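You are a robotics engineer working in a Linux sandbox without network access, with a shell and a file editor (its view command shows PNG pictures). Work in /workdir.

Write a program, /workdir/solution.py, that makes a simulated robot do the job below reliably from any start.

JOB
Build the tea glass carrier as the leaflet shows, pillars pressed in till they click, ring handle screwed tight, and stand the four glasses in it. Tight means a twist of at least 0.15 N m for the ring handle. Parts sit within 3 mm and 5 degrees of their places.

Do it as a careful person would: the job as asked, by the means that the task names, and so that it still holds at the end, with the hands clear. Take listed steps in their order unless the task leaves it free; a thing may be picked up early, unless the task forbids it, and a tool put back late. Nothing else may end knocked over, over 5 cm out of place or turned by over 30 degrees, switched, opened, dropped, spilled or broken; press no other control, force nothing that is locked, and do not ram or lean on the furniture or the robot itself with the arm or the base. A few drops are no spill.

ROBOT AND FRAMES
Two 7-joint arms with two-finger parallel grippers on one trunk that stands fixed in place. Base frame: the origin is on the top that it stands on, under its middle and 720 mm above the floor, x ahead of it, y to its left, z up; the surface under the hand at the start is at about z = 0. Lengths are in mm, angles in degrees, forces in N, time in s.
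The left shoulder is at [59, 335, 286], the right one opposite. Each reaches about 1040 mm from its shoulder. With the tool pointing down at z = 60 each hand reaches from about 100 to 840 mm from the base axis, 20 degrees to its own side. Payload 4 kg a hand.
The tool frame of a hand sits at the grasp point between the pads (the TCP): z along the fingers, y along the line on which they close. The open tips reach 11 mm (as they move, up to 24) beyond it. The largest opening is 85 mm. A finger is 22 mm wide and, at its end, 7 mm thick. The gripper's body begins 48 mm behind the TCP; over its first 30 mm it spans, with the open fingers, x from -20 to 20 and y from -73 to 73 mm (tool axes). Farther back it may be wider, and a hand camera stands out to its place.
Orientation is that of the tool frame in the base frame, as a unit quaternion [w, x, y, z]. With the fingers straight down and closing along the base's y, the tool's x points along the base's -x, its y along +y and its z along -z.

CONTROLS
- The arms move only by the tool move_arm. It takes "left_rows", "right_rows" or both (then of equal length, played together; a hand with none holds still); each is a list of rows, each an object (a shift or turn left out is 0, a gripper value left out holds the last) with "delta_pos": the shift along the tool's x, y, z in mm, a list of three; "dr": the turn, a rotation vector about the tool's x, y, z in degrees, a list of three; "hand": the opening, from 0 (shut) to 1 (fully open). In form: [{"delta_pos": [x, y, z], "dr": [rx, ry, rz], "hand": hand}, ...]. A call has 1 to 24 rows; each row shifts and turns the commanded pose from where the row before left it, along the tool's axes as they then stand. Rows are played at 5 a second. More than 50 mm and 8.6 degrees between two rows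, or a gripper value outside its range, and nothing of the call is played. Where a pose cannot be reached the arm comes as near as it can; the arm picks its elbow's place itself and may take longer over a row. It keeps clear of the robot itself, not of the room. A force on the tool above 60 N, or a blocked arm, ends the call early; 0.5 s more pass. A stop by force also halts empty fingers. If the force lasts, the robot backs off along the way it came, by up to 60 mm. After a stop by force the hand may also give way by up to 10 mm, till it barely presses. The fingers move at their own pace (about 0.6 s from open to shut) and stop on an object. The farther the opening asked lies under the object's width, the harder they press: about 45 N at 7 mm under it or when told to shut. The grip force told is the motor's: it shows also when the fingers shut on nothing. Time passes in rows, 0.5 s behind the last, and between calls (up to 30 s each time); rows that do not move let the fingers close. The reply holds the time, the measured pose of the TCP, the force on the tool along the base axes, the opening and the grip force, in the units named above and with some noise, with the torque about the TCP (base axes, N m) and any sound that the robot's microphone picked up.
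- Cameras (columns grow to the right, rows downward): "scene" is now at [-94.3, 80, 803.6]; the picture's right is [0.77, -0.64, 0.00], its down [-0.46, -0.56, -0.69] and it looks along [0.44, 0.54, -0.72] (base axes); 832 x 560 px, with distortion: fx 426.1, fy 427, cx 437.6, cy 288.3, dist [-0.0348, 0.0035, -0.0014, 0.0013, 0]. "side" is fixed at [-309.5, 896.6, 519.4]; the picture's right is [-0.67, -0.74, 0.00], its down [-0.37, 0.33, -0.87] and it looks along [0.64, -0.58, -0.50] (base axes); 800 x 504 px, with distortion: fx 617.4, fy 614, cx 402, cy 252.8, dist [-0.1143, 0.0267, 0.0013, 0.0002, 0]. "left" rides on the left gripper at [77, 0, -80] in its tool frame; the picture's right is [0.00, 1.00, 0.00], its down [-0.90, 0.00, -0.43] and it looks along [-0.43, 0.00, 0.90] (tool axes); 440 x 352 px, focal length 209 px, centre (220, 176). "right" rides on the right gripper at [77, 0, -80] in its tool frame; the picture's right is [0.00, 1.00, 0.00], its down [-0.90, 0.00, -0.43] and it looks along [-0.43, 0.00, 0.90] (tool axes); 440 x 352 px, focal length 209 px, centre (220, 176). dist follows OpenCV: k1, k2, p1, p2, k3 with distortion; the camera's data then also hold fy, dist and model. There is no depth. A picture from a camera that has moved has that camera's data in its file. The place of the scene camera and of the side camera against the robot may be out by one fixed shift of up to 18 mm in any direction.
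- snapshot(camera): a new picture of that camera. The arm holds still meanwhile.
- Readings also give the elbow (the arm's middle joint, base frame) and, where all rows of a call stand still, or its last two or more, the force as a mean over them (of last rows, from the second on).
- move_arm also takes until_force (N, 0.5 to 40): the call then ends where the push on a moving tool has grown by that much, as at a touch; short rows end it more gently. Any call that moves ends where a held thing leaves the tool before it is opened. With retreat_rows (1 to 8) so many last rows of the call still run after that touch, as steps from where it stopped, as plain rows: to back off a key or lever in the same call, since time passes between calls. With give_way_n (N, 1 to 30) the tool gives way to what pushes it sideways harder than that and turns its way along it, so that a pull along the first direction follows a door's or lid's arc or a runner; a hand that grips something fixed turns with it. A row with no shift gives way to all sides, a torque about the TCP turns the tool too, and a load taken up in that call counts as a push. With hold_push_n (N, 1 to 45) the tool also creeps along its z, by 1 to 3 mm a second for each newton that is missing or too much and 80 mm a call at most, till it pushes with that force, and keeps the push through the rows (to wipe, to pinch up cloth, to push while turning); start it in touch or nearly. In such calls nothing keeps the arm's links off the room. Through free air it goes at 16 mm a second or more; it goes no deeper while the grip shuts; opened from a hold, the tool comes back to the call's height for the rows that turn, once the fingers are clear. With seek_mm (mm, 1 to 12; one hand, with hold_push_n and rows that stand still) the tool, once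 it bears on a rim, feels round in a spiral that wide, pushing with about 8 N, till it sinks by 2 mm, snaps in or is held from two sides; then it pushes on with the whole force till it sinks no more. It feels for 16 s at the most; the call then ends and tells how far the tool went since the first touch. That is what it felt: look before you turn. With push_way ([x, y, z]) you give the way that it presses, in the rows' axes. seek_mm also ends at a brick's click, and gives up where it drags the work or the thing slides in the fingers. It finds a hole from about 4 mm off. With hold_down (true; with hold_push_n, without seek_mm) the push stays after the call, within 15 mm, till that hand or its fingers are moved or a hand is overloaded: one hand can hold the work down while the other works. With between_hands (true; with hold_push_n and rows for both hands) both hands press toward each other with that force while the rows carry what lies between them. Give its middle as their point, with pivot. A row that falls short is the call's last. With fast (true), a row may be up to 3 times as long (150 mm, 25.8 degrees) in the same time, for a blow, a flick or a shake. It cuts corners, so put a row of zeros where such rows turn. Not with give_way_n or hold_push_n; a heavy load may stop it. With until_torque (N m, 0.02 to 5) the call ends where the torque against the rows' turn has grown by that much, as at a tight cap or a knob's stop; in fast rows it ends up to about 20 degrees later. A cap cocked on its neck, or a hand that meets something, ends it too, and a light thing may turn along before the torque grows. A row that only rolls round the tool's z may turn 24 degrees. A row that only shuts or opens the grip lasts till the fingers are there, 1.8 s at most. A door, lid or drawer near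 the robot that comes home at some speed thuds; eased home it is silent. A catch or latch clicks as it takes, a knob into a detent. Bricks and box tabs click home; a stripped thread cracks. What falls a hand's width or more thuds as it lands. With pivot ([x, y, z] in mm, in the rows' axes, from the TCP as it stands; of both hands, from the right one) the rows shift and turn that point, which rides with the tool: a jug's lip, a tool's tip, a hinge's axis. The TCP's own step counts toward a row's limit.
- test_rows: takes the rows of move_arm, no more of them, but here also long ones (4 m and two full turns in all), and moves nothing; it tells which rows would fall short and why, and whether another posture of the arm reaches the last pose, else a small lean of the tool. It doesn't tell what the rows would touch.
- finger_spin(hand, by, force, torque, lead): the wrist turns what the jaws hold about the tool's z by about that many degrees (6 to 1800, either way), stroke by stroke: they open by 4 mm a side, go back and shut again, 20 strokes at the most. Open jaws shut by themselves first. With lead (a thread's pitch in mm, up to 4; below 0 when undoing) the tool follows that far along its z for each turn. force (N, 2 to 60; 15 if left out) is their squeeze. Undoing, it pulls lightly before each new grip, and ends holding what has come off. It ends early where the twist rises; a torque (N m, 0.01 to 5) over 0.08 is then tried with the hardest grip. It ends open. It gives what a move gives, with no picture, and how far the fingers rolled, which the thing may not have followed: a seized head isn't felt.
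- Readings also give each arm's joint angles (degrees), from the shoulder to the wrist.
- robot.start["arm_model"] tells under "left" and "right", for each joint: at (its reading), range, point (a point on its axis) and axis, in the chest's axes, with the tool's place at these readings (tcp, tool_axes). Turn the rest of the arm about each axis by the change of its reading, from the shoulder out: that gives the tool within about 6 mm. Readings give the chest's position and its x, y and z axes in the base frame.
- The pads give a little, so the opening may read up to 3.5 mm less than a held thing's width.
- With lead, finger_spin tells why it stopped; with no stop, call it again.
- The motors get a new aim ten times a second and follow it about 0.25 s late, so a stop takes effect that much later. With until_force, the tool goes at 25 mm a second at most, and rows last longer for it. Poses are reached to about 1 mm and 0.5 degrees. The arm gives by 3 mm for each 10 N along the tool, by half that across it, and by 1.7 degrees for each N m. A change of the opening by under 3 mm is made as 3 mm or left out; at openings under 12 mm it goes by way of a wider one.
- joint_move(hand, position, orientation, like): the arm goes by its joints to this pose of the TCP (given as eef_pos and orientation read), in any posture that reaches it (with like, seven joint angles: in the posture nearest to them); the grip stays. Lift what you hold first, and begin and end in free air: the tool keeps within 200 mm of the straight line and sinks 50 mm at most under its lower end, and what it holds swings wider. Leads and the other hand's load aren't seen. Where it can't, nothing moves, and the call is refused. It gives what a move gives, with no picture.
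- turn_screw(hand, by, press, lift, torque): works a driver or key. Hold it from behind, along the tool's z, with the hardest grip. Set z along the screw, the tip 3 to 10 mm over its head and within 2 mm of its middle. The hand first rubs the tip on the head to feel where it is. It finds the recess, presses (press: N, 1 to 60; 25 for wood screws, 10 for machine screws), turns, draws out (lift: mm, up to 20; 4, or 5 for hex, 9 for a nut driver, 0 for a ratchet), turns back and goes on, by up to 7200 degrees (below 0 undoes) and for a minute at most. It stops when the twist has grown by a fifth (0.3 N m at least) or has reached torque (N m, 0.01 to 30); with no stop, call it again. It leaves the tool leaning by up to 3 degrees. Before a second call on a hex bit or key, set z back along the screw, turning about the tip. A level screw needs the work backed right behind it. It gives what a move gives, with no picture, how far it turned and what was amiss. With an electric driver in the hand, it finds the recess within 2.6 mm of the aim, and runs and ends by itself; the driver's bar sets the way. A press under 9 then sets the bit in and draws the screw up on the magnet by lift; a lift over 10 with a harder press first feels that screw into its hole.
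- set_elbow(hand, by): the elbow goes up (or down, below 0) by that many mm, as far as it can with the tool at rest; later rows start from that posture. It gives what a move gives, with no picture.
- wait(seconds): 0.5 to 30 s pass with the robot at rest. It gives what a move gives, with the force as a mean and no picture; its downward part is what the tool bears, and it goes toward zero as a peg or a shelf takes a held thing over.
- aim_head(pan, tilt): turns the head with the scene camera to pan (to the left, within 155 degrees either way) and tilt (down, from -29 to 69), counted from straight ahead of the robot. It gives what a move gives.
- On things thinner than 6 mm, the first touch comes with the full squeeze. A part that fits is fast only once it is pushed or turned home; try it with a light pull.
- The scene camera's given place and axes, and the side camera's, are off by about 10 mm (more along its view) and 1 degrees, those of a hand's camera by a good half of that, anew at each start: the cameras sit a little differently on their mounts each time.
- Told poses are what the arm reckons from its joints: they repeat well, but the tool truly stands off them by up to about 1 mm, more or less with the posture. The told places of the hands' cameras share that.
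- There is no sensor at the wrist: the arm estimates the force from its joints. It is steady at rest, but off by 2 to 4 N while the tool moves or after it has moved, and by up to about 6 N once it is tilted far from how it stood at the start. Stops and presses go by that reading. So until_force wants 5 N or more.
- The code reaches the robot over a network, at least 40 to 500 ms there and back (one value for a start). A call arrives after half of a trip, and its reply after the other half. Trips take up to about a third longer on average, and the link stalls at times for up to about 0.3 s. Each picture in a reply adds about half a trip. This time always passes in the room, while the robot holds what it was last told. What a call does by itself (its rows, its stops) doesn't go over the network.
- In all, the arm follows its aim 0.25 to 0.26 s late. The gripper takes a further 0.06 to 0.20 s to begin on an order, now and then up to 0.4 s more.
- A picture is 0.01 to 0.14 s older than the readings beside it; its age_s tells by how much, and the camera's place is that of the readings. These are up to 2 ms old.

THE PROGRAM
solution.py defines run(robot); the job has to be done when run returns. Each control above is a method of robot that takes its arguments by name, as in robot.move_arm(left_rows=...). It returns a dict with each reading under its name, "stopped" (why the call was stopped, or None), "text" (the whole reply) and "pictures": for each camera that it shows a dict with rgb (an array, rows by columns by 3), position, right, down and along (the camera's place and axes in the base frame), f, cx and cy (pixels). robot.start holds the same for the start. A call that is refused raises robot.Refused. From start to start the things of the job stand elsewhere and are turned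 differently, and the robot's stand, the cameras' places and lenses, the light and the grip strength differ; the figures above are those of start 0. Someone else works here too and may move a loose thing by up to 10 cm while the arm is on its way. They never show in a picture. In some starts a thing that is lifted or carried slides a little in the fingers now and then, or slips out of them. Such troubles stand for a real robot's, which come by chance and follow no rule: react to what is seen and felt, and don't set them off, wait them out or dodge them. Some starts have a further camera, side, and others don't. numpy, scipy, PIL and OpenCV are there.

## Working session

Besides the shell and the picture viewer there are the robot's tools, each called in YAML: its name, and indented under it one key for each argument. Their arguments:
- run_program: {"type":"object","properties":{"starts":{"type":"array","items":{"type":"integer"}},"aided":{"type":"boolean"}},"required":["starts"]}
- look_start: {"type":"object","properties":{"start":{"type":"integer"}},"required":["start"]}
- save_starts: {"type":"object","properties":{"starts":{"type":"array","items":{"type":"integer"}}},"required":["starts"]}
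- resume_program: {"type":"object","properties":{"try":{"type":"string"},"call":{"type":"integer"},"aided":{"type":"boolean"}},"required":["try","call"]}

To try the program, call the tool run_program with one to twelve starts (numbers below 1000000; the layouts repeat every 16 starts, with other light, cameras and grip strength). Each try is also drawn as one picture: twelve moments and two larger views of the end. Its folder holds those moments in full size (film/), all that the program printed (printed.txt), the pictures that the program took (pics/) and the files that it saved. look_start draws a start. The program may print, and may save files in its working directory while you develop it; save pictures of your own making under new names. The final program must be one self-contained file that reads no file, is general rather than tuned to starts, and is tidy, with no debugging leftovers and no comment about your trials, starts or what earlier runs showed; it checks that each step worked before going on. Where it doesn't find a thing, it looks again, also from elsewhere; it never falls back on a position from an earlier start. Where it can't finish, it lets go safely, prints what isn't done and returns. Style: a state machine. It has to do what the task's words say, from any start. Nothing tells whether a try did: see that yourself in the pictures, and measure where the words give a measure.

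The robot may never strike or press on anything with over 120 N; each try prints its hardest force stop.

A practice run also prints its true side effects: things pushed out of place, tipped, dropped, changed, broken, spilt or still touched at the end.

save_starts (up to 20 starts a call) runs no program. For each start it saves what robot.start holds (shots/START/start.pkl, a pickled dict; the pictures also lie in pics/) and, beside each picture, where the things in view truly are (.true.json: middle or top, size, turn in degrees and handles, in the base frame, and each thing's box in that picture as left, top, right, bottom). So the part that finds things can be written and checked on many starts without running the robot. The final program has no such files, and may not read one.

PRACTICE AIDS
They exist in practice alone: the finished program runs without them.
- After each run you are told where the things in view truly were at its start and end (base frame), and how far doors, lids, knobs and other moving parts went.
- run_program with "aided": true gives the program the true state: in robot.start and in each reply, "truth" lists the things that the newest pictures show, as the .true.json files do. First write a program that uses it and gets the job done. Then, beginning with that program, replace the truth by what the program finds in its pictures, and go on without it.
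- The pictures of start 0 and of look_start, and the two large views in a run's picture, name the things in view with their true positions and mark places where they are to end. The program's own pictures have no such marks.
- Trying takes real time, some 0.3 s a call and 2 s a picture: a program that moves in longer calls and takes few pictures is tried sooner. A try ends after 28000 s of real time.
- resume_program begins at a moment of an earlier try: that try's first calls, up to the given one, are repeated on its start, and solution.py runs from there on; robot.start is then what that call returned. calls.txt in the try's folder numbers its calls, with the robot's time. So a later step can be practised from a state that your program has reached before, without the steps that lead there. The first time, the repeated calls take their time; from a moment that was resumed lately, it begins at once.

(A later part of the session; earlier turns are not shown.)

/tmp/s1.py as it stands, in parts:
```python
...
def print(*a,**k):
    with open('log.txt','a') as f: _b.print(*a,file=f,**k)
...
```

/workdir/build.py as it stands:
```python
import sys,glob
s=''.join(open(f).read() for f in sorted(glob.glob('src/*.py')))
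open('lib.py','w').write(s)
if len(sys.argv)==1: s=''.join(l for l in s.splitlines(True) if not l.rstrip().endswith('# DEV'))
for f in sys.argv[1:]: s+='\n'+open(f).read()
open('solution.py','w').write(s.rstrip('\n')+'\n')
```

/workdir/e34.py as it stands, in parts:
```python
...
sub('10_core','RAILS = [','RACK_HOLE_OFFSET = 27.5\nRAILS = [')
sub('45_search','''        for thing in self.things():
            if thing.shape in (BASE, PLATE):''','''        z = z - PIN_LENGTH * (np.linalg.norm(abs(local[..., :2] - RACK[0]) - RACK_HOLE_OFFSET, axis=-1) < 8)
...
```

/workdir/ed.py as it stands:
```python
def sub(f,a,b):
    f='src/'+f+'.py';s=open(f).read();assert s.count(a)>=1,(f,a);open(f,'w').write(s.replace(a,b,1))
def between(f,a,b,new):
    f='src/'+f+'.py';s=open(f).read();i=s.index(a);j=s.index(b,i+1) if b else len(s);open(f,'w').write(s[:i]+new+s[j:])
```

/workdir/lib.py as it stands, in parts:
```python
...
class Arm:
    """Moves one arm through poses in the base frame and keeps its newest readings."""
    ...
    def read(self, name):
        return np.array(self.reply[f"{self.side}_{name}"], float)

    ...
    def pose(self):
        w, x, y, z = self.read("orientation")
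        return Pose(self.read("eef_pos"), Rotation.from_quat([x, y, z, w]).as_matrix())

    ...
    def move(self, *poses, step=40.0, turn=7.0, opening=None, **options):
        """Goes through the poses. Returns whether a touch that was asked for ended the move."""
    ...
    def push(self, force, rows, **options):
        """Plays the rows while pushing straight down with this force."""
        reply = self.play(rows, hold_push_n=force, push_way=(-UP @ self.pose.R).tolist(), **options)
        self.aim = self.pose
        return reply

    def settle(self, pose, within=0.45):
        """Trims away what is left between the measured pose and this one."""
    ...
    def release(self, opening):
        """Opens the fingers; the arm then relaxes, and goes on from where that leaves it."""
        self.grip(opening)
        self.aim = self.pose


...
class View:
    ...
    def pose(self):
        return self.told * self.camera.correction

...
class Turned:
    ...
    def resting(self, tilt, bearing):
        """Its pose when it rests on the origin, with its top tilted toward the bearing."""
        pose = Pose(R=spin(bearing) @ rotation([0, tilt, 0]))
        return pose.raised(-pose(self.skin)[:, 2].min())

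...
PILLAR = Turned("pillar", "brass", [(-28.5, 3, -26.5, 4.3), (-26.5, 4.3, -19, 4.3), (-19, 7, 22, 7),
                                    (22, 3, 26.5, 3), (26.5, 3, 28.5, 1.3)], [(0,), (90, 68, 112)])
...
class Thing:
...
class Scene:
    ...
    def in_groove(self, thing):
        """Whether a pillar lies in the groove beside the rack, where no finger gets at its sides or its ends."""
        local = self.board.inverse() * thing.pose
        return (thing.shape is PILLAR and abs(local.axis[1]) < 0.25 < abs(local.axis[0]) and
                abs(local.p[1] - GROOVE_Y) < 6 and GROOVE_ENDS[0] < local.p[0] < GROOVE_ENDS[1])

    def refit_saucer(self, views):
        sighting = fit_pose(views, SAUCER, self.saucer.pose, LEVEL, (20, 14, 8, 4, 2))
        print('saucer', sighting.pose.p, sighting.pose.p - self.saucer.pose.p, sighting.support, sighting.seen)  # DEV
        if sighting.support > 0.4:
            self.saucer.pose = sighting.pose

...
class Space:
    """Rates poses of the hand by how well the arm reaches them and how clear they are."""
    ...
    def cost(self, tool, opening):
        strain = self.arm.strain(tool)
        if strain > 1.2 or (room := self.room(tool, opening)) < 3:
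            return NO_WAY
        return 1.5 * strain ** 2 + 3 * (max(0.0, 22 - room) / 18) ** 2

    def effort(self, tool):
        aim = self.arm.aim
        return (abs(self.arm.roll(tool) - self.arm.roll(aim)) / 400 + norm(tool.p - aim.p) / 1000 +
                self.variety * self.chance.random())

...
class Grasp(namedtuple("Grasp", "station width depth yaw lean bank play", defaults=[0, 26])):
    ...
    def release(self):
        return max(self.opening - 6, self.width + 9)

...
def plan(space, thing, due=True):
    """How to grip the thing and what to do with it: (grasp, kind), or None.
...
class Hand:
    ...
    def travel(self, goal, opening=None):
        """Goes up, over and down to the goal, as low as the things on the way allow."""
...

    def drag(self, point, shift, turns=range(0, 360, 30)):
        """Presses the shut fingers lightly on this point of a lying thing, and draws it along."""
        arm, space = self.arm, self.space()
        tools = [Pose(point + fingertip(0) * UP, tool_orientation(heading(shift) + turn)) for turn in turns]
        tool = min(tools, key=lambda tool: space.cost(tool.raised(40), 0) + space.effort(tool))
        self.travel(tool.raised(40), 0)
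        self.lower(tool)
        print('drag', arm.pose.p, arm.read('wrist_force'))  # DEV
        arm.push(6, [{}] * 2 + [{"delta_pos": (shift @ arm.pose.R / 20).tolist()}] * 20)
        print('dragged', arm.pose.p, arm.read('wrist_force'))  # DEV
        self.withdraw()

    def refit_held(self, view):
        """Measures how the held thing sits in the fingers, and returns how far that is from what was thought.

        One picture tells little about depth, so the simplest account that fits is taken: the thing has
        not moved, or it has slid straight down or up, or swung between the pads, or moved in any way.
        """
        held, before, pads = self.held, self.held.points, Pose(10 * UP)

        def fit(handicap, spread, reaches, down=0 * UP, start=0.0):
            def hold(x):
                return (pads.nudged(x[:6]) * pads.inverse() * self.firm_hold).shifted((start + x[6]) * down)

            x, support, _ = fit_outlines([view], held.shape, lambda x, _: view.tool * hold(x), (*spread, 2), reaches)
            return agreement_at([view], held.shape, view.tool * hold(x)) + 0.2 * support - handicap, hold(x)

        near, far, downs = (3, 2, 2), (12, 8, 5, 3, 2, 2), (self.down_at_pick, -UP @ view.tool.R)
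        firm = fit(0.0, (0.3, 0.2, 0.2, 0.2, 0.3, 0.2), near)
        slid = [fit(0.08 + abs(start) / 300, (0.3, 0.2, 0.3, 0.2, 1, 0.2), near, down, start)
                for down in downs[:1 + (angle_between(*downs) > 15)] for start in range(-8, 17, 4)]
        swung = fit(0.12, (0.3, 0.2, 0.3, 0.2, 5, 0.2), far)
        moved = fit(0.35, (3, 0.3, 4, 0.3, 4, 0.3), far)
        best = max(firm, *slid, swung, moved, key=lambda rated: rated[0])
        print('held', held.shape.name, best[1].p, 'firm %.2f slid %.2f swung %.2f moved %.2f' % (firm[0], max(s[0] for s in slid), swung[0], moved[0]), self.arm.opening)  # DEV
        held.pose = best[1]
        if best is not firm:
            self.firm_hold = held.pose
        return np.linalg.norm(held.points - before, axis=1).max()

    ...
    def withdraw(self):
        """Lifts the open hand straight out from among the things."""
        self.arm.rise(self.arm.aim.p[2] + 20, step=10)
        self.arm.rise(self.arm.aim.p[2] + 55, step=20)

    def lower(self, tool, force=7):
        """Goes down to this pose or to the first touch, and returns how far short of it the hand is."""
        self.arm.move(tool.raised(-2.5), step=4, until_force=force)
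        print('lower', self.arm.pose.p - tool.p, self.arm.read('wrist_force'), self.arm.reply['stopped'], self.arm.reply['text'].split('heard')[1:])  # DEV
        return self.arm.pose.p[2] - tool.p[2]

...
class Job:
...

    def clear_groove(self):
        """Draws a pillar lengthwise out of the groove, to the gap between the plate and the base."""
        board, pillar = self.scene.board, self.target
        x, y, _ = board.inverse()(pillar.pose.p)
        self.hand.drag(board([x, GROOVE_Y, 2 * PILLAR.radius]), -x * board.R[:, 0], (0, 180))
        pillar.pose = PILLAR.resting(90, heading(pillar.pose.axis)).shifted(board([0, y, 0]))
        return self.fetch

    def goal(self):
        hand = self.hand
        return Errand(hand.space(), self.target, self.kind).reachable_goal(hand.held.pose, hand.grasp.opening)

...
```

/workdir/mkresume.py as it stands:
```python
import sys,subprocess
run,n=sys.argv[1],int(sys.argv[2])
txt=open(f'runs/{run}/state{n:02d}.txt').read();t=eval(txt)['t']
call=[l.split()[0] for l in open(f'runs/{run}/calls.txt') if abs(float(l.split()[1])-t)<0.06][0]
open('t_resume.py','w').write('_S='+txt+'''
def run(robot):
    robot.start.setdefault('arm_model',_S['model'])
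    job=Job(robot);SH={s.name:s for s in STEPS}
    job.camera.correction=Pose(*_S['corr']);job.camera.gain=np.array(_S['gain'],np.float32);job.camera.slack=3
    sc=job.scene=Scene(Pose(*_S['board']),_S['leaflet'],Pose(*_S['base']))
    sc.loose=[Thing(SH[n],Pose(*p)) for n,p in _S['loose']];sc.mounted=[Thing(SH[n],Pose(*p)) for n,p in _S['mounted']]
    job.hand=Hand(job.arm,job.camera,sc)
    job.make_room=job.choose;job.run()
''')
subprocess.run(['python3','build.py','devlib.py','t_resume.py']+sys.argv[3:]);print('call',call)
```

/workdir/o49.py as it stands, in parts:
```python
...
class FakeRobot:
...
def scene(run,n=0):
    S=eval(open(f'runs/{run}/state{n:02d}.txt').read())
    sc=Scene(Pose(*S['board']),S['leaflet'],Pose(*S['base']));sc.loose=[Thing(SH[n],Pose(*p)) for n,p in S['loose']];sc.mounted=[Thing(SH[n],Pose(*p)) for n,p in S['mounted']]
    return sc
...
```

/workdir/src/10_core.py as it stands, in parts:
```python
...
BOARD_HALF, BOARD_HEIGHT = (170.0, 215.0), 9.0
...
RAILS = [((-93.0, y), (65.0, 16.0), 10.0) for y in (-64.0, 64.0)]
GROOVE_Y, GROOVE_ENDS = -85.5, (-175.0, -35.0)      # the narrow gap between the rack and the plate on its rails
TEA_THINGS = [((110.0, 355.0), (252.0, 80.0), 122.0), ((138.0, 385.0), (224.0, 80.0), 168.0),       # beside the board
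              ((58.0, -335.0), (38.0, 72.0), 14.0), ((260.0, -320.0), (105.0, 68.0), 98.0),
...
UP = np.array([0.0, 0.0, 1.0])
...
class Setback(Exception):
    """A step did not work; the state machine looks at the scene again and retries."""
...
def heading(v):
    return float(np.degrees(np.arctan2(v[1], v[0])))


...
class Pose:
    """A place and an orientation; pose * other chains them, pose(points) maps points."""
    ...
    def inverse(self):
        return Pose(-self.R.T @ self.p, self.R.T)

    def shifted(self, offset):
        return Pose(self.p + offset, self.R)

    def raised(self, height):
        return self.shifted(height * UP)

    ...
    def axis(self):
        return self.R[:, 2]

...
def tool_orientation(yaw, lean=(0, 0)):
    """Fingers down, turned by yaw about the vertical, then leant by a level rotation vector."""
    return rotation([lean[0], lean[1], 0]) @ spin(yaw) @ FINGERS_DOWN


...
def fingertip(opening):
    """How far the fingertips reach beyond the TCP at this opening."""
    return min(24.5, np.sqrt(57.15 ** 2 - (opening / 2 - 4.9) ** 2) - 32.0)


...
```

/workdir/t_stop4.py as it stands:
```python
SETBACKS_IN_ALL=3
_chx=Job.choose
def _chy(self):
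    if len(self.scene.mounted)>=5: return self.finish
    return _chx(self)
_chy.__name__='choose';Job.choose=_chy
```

```bash
cd /workdir; cat > o52.py <<'E'
from o49 import *
def one(a):
    x,y,h=a
    sc=scene('047_start8009',3);sc.loose=[t for t in sc.loose if t.shape is not PILLAR]
    arm=Arm(FakeRobot(9),'left');arm.aim=Pose([400,225,200],tool_orientation(170))
    t=Thing(PILLAR,PILLAR.resting(90,h).shifted(sc.board([x,y,0])));sc.loose.append(t);t0=time.time();p=plan(Space(arm,sc,0),t)
    return str(a)+(' NONE' if not p else ' %s st%.0f w%d yaw%d lean%d bank%d play%d'%(p[1].name,p[0].station[2],p[0].width,p[0].yaw,p[0].lean,p[0].bank,p[0].play))+' %.0fs'%(time.time()-t0)
if __name__=='__main__':
    A=[(x,y,h) for x in (-25,-18,-12,-6,-3,0,6,12) for y in (-82,-88) for h in (0,180)]
    with Pool(4) as P:
        for s in P.imap(one,A): print(s,flush=True)
E
nproc; OMP_NUM_THREADS=1 python3 o52.py
```

```text
2
(-25, -82, 0) NONE 1s
(-25, -82, 180) NONE 1s
(-25, -88, 0) NONE 1s
(-25, -88, 180) NONE 1s
(-18, -82, 0) LAY st14 w14 yaw180 lean0 bank0 play10 2s
(-18, -82, 180) NONE 1s
(-18, -88, 0) LAY st14 w14 yaw180 lean0 bank0 play10 2s
(-18, -88, 180) NONE 1s
(-12, -82, 0) NONE 1s
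(-12, -82, 180) NONE 1s
(-12, -88, 0) NONE 1s
(-12, -88, 180) NONE 1s
(-6, -82, 0) NONE 1s
(-6, -82, 180) NONE 1s
(-6, -88, 0) NONE 1s
(-6, -88, 180) NONE 1s
(-3, -82, 0) LAY st0 w14 yaw180 lean0 bank0 play18 1s
(-3, -82, 180) LAY st0 w14 yaw0 lean0 bank0 play18 1s
(-3, -88, 0) LAY st0 w14 yaw180 lean0 bank0 play18 1s
(-3, -88, 180) LAY st0 w14 yaw0 lean0 bank0 play18 1s
(0, -82, 0) NONE 1s
(0, -82, 180) NONE 1s
(0, -88, 0) NONE 1s
(0, -88, 180) NONE 1s
(6, -82, 0) NONE 1s
(6, -82, 180) NONE 1s
(6, -88, 0) NONE 1s
(6, -88, 180) NONE 1s
(12, -82, 0) NONE 1s
(12, -82, 180) LAY st14 w14 yaw0 lean0 bank0 play10 1s
(12, -88, 0) NONE 1s
(12, -88, 180) LAY st14 w14 yaw0 lean0 bank0 play10 1s
```

```bash
cd /workdir; python3 - <<'E'
from ed import *
between('60_hand','    def drag(self','    def refit_held','''    def poise(self, point, yaws):
        """Takes the shut fingertips above this point; returns the pose in which they are at it."""
        space = self.space()
        tools = [Pose(point + fingertip(0) * UP, tool_orientation(yaw)) for yaw in yaws]
        tool = min(tools, key=lambda tool: space.cost(tool.raised(40), 0) + space.effort(tool))
        self.travel(tool.raised(40), 0)
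        return tool

    def drag(self, point, shift):
        """Presses the shut fingers lightly on this point of a flat thing, and draws it aside."""
        arm = self.arm
        self.lower(self.poise(point, range(0, 360, 30)))
        print('drag', arm.pose.p, arm.read('wrist_force'))  # DEV
        arm.push(6, [{}] * 2 + [{"delta_pos": (shift @ arm.pose.R / 8).tolist()}] * 8)
        print('dragged', arm.pose.p, arm.read('wrist_force'))  # DEV
        self.withdraw()

    def shove(self, start, end):
        """Runs the shut fingertips, edge first, from one point to another, pushing what lies in their way."""
        arm, way = self.arm, heading(end - start)
        tool = self.poise(start, (way, way + 180))
        arm.move(tool.raised(16), step=12)
        arm.settle(tool.raised(16))
        if arm.move(tool, step=4, until_force=7) or arm.move(tool.shifted(end - start), step=5, until_force=10):
            raise Setback("the fingers met something that does not give way")
        self.withdraw()

''')
between('70_job','    def clear_groove','    def goal','''    def clear_groove(self):
        """Pushes a pillar lengthwise out of the groove, and then sideways off the plate and the base."""
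        board, pillar = self.scene.board, self.target
        x, reach = board.inverse()(pillar.pose.p)[0], PILLAR.half + 11
        self.hand.shove(board([x - reach - 8, GROOVE_Y, 8.5]), board([GROOVE_MOUTH - reach, GROOVE_Y, 8.5]))
        self.hand.shove(board([GROOVE_MOUTH, GROOVE_Y + 30, 5]), board([GROOVE_MOUTH, GROOVE_Y - 20, 5]))
        clear = board([GROOVE_MOUTH, GROOVE_Y - 38, 0])
        pillar.pose = PILLAR.resting(90, heading(pillar.pose.axis)).shifted(clear)
        return self.fetch

''')
sub('10_core','''GROOVE_Y, GROOVE_ENDS = -85.5, (-175.0, -35.0)      # the narrow gap between the rack and the plate on its rails''',
'''GROOVE_Y = -85.5                    # of the narrow gap between the rack and the plate on its rails
GROOVE_MOUTH = -3.0                 # the x at which the gap between that plate and the base meets it''')
between('45_search','''        """Whether a pillar lies in the groove''','    def refit_saucer','''        """Whether a pillar lies in or just beyond the groove beside the rack, where no finger gets round it."""
        local = self.board.inverse() * thing.pose
        return (thing.shape is PILLAR and abs(local.axis[1]) < 0.3 < abs(local.axis[0]) and
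                abs(local.p[1] - GROOVE_Y) < 7 and -BOARD_HALF[0] < local.p[0] < GROOVE_MOUTH + 15)

''')
E
python3 mkresume.py 047_start8009 3 t_stop4.py
```

```text
call 1053
```

resume_program:
  try: "047_start8009"
  call: 1053
  aided: true

```text
start 8009: the program crashed; ended at 1953 s after 18 calls; force stops 0; side effects: carrier pillar is still touched; picture: runs/050_start8009/film.png
truly, at the start (base frame, mm): teal hole plate middle [249.0, 225.0, 22.0], turned -90.0 degrees; red sleeve middle [458.0, 107.0, 34.0], turned -41.0 degrees; tea glass middle [189.0, 365.0, 52.0], turned -70.0 degrees; tea glass middle [290.0, 358.0, 52.0], turned -179.0 degrees; tea glass middle [384.0, 380.0, 52.0], turned -90.0 degrees; tea glass middle [508.0, 390.0, 52.0], turned -79.0 degrees; brass pillar middle [217.0, 107.0, 41.0], turned -90.0 degrees; brass pillar middle [217.0, 52.0, 41.0], turned -90.0 degrees; brass pillar middle [272.0, 107.0, 41.0], turned -90.0 degrees; brass pillar middle [272.0, 52.0, 41.0], turned -90.0 degrees; ring handle middle [511.0, 7.0, 10.0], turned -45.0 degrees; mug middle [383.0, 575.0, 124.0], turned -128.0 degrees; mug middle [314.0, 582.0, 124.0], turned -114.0 degrees; tea cup middle [473.0, 581.0, 116.0], turned -97.0 degrees; tea cup middle [547.0, 573.0, 116.0], turned -92.0 degrees; serving tray middle [450.0, 650.0, 100.0], turned -90.0 degrees
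truly, at the end (base frame, mm): teal hole plate middle [249.0, 226.0, 22.0], turned -90.0 degrees; red sleeve middle [458.0, 107.0, 34.0], turned -41.0 degrees; tea glass middle [189.0, 365.0, 52.0], turned -70.0 degrees; tea glass middle [290.0, 358.0, 52.0], turned -179.0 degrees; tea glass middle [384.0, 380.0, 52.0], turned -90.0 degrees; tea glass middle [508.0, 390.0, 52.0], turned -79.0 degrees; brass pillar middle [335.0, 143.0, 17.0], turned -84.0 degrees; brass pillar middle [498.0, 230.0, 49.0], turned -128.0 degrees; brass pillar middle [431.0, 290.0, 49.0], turned -147.0 degrees; brass pillar middle [371.0, 222.0, 49.0], turned -87.0 degrees; ring handle middle [511.0, 7.0, 10.0], turned -45.0 degrees; pale parts board middle [342.0, 225.0, 11.0], turned -90.0 degrees; carrier base middle [435.0, 226.0, 73.0], turned -87.0 degrees; teaspoon middle [380.0, -110.0, 7.0], turned 93.0 degrees; saucer middle [275.0, -105.0, 9.0], turned -90.0 degrees; teaspoon middle [420.0, -110.0, 7.0], turned 86.0 degrees
Traceback (most recent call last):
  File "solution.py", line 2216, in run
    job.make_room=job.choose;job.run()
                             ~~~~~~~^^
  File "solution.py", line 1816, in run
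    state = state()
  File "solution.py", line 2131, in recover
    hand.let_go(max(arm.opening, hand.grasp.opening if hand.grasp else 0))
    ~~~~~~~~~~~^^^^^^^^^^^^^^^^^^^^^^^^^^^^^^^^^^^^^^^^^^^^^^^^^^^^^^^^^^^
  File "solution.py", line 1687, in let_go
    self.arm.release(opening or self.grasp.release)
                                ^^^^^^^^^^^^^^^^^^
AttributeError: 'NoneType' object has no attribute 'release'
```

```bash
cd /workdir; head -90 runs/050_start8009/log.txt | cut -c1-200
```

```text
== choose 1919.3
== fetch 1919.3
refit pillar [261.3  143.73  18.45] d [-0.82  1.06 -5.76] tilt 97.8 sup 0.44 n 190 score 0.24
      v2 true-est [ 1.7 -0.7 -2.5] tilt 90/97.8
== clear_groove 1934.8
Setback: the fingers met something that does not give way.
== recover 1950.9
```

```bash
cd /workdir; python3 - <<'E'
from ed import *
between('70_job','    def clear_groove','    def goal','''    def clear_groove(self):
        """Pushes a pillar lengthwise out of the groove till it is just short of the base, and then aside."""
        board, pillar = self.scene.board, self.target
        behind, halt = board.inverse()(pillar.pose.p)[0] - PILLAR.half - 19, GROOVE_END - 11
        if behind < halt - 10:
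            self.hand.shove(board([behind, GROOVE_Y, 8.5]), board([halt, GROOVE_Y, 8.5]))
        self.hand.shove(board([CROSSING_X, GROOVE_Y + 30, 7]), board([CROSSING_X, GROOVE_Y - 30, 7]))
        raise Setback("a pillar had to be pushed out of the groove")

''')
between('10_core','GROOVE_Y =','TEA_THINGS','''GROOVE_Y, GROOVE_END = -85.5, -47.5     # of the narrow gap between the rack and the plate on its rails
CROSSING_X = -4.5                       # of the gap between that plate and the base
''')
sub('45_search','GROOVE_MOUTH + 15','10')
sub('60_hand','''        space = self.space()
        tools = [Pose(point + fingertip(0)''','''        space, self.grasp = self.space(), None
        tools = [Pose(point + fingertip(0)''')
sub('60_hand','self.arm.release(opening or self.grasp.release)','self.arm.release(self.grasp.release if opening is None else opening)')
E
python3 mkresume.py 047_start8009 3 t_stop4.py
```

```text
call 1053
```

resume_program:
  try: "047_start8009"
  call: 1053
  aided: true

```text
start 8009: the program ran to its end; ended at 2285 s after 214 calls; force stops 0; side effects: none; picture: runs/051_start8009/film.png
truly, at the start (base frame, mm): teal hole plate middle [249.0, 225.0, 22.0], turned -90.0 degrees; red sleeve middle [458.0, 107.0, 34.0], turned -41.0 degrees; tea glass middle [189.0, 365.0, 52.0], turned -70.0 degrees; tea glass middle [290.0, 358.0, 52.0], turned -179.0 degrees; tea glass middle [384.0, 380.0, 52.0], turned -90.0 degrees; tea glass middle [508.0, 390.0, 52.0], turned -79.0 degrees; brass pillar middle [217.0, 107.0, 41.0], turned -90.0 degrees; brass pillar middle [217.0, 52.0, 41.0], turned -90.0 degrees; brass pillar middle [272.0, 107.0, 41.0], turned -90.0 degrees; brass pillar middle [272.0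, 52.0, 41.0], turned -90.0 degrees; ring handle middle [511.0, 7.0, 10.0], turned -45.0 degrees; mug middle [383.0, 575.0, 124.0], turned -128.0 degrees; mug middle [314.0, 582.0, 124.0], turned -114.0 degrees; tea cup middle [473.0, 581.0, 116.0], turned -97.0 degrees; tea cup middle [547.0, 573.0, 116.0], turned -92.0 degrees; serving tray middle [450.0, 650.0, 100.0], turned -90.0 degrees
truly, at the end (base frame, mm): teal hole plate middle [430.0, 224.0, 74.0], turned -89.0 degrees; red sleeve middle [458.0, 107.0, 34.0], turned -41.0 degrees; tea glass middle [189.0, 365.0, 52.0], turned -70.0 degrees; tea glass middle [290.0, 358.0, 52.0], turned -179.0 degrees; tea glass middle [384.0, 380.0, 52.0], turned -90.0 degrees; tea glass middle [508.0, 390.0, 52.0], turned -79.0 degrees; brass pillar middle [429.0, 161.0, 49.0], turned 35.0 degrees; brass pillar middle [493.0, 225.0, 49.0], turned -131.0 degrees; brass pillar middle [429.0, 289.0, 49.0], turned -150.0 degrees; brass pillar middle [365.0, 225.0, 49.0], turned -90.0 degrees; ring handle middle [511.0, 7.0, 10.0], turned -45.0 degrees; carrier base middle [429.0, 225.0, 73.0], turned -90.0 degrees; pale parts board middle [342.0, 225.0, 11.0], turned -90.0 degrees; glass carrier leaflet middle [665.0, 225.0, 133.0], turned -90.0 degrees; tea bag middle [382.0, -325.0, 4.0], turned 24.0 degrees; saucer middle [275.0, -270.0, 9.0], turned -90.0 degrees
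```

```bash
cd /workdir; head -90 runs/051_start8009/log.txt | cut -c1-200
```

```text
== choose 1919.3
== fetch 1919.3
refit pillar [262.13 143.07  22.61] d [ 0.01  0.39 -1.61] tilt 74.9 sup 0.41 n 177 score 0.31
      v2 true-est [ 0.9 -0.1 -6.6] tilt 90/74.9
== clear_groove 1934.7
Setback: a pillar had to be pushed out of the groove.
== recover 1971.2
== survey 1977.5
board [342.43 224.86   9.  ] 0.19159330205601022 0.8695652173913043
base [429.27 224.83  29.22] 0.15 sup 1.00 n 122
base [429.7  224.73  29.24] 0.12 sup 1.00 n 488
seated? pillar 5 [-0.34 -1.92  1.77] tilt 1.5 score 0.00
plate [249.82 225.75  26.01] 0.3 0.97 [249.82 225.75  25.  ]
   plate [249.82 225.75  25.  ] 0 1.0
   sleeve [458.64 106.97  34.  ] 0 0.57
   ring handle [511.78   7.95  11.57] 99 0.54
   glass [384.62 381.03  51.5 ] 0 0.72
   glass [290.03 357.8   51.5 ] 0 0.7
   glass [507.6  390.01  51.5 ] 0 0.54
   glass [188.2  365.29  51.5 ] 0 0.53
   pillar [315.18 112.32  18.16] 83 0.41
== choose 2088.3
== fetch 2088.3
refit pillar [314.88 111.22  17.25] d [-0.29 -1.1  -0.92] tilt 89.9 sup 0.83 n 181 score 0.28
      v23 true-est [-0.9  0.8 -1.2] tilt 90/89.9
MOUNT cost 100.0
LAY cost 100.0
MOUNT cost 100.0
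LAY cost 4.533958922199035
plan LAY Grasp(station=array([ 0.,  0., 14.]), width=14, depth=8, yaw=180, lean=0, bank=-10, play=10)
refit pillar [314.92 111.15  17.02] d [ 0.04 -0.07 -0.23] tilt 90.0 sup 0.83 n 241 score 0.55
      v24 true-est [-0.9  0.9 -1. ] tilt 90/90.0
refit pillar [314.94 111.07  16.63] d [ 0.03 -0.07 -0.38] tilt 89.7 sup 0.81 n 301 score 0.58
      v25 true-est [-0.9  0.9 -0.6] tilt 90/89.7
gripped 14.1 40.0 [ 0.2 -2.3 -0.4] [0.38 0.11 0.1 ]
== put_down 2141.4
held pillar [-13.94  -0.11  21.62] firm 0.60 slid 0.54 swung 0.46 moved 0.27 13.5
      v26 true-est [-0.1  0.7 -1.2] tilt 91/90.1 moved 0.2
lower [0.23 1.04 4.33] [ 0.2 -1.   1.9] stopped in row 6 (left hand): the force on the tool changed by as much as was asked; the commanded pose now lies on the row's line, as far along as the tool got
== fetch 2155.0
refit pillar [364.15  95.25  16.29] d [3.87 1.23 0.3 ] tilt 89.7 sup 0.88 n 191 score 0.43
      v29 true-est [-0.1  0.8 -0.3] tilt 90/89.7
MOUNT cost 1.6491290161468612
plan MOUNT Grasp(station=array([ 0.,  0., 10.]), width=14, depth=8, yaw=180, lean=-40, bank=0, play=26)
refit pillar [364.38  95.3   16.9 ] d [0.24 0.06 0.61] tilt 89.9 sup 0.89 n 241 score 0.72
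      v30 true-est [-0.4  0.7 -0.9] tilt 90/89.9
refit pillar [364.3   95.38  16.39] d [-0.09  0.07 -0.52] tilt 88.9 sup 0.84 n 271 score 0.48
      v31 true-est [-0.3  0.6 -0.4] tilt 90/88.9
gripped 13.5 39.8 [ 0.7 -3.1  0.5] [-0.    0.2  -0.24]
== mount 2193.1
elbow 74 594.1 [-0.15  0.97  0.43] [  81.7   42.4   29.9  116.7   41.4   45.3 -137.5]
held pillar [-0.97  0.02 26.27] firm 0.75 slid 0.74 swung 0.62 moved 0.45 13.5
      v32 true-est [ 0.2  0.2 -1.3] tilt 1/0.4 moved 0.1
base [430.02 224.64  29.25] 0.07 sup 1.00 n 83
held pillar [-1.1   0.02 26.23] firm 0.78 slid 0.70 swung 0.66 moved 0.39 13.5
      v33 true-est [-0.3 -0.6 -0.4] tilt 1/0.3 moved 0.2
base [429.92 224.66  29.25] 0.07 sup 1.00 n 171
lower [-0.17 -0.08  2.04] [ 0.1 -3.   3.5] stopped in row 4 (left hand): the force on the tool changed by as much as was asked; the commanded pose now lies on the row's line, as far along as the tool 
press [415.7 146.8  67.4] [-5.7 -3.5 20.3] None [': snap']
== check 2222.0
base [429.48 224.45  29.25] 0.12 sup 0.97 n 217
seated? pillar 2 [ 0.19  0.35 -0.17] tilt 0.7 score 0.69
== choose 2229.9
== fetch 2229.9
refit plate [249.17 226.15  25.  ] d [-0.65  0.4   0.  ] tilt 0.0 sup 0.89 n 160 score 0.80
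      v36 true-est [-0.2 -0.1 -3. ] tilt 0/0.0
MOUNT cost 1.3699198009421327
plan MOUNT Grasp(station=array([40.,  0., -3.]), width=33.5, depth=7.0, yaw=180.0, lean=-8, bank=0, play=26)
refit plate [249.04 225.97  25.01] d [-0.13 -0.18  0.01] tilt 0.0 sup 0.85 n 312 score 0.76
      v37 true-est [-0.  0. -3.] tilt 0/0.0
refit plate [249.01 225.87  25.02] d [-0.03 -0.1   0.  ] tilt 0.0 sup 0.83 n 423 score 0.61
      v38 true-est [-0.   0.1 -3. ] tilt 0/0.0
gripped 33.3 40.6 [ 0.  -2.5  0.8] [0.83 0.03 0.54]
== mount 2253.5
held plate [-40.55  -0.12  20.31] firm 0.75 slid 0.67 swung 0.63 moved 0.42 33.3
      v39 true-est [ 0.2 -0.5 -3.6] tilt 0/0.0 moved 0.8
base [428.93 224.58  29.25] 0.14 sup 1.00 n 56
held plate [-40.58  -0.02  20.36] firm 0.72 slid 0.63 swung 0.59 moved 0.40 33.3
      v40 true-est [ 0.6 -0.2 -2.9] tilt 0/0.2 moved 0.2
base [428.99 224.49  29.25] 0.12 sup 1.00 n 112
lower [ 0.65  0.21 -0.01] [-1.3 -0.4  7.5] None []
== check 2277.3
base [429.34 224.39  77.25] 0.65 sup 0.97 n 160
seated? plate 1 [-0.04 -0.04 -0.01] tilt 0.3 score 0.80
== choose 2280.9
== finish 2280.9
Not done: 1 x sleeve, 1 x ring handle, 4 x glass.
```

```bash
cd /workdir; cp -r src src_v11; python3 build.py; awk 'length>120' solution.py; grep -n -E "DEV|open\(|pickle|truth" solution.py; python3 -m pyflakes solution.py 2>&1 | head; wc solution.py; cp solution.py final_d.py
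```

```text
python3.13: No module named pyflakes
  2127  11981 100779 solution.py
```

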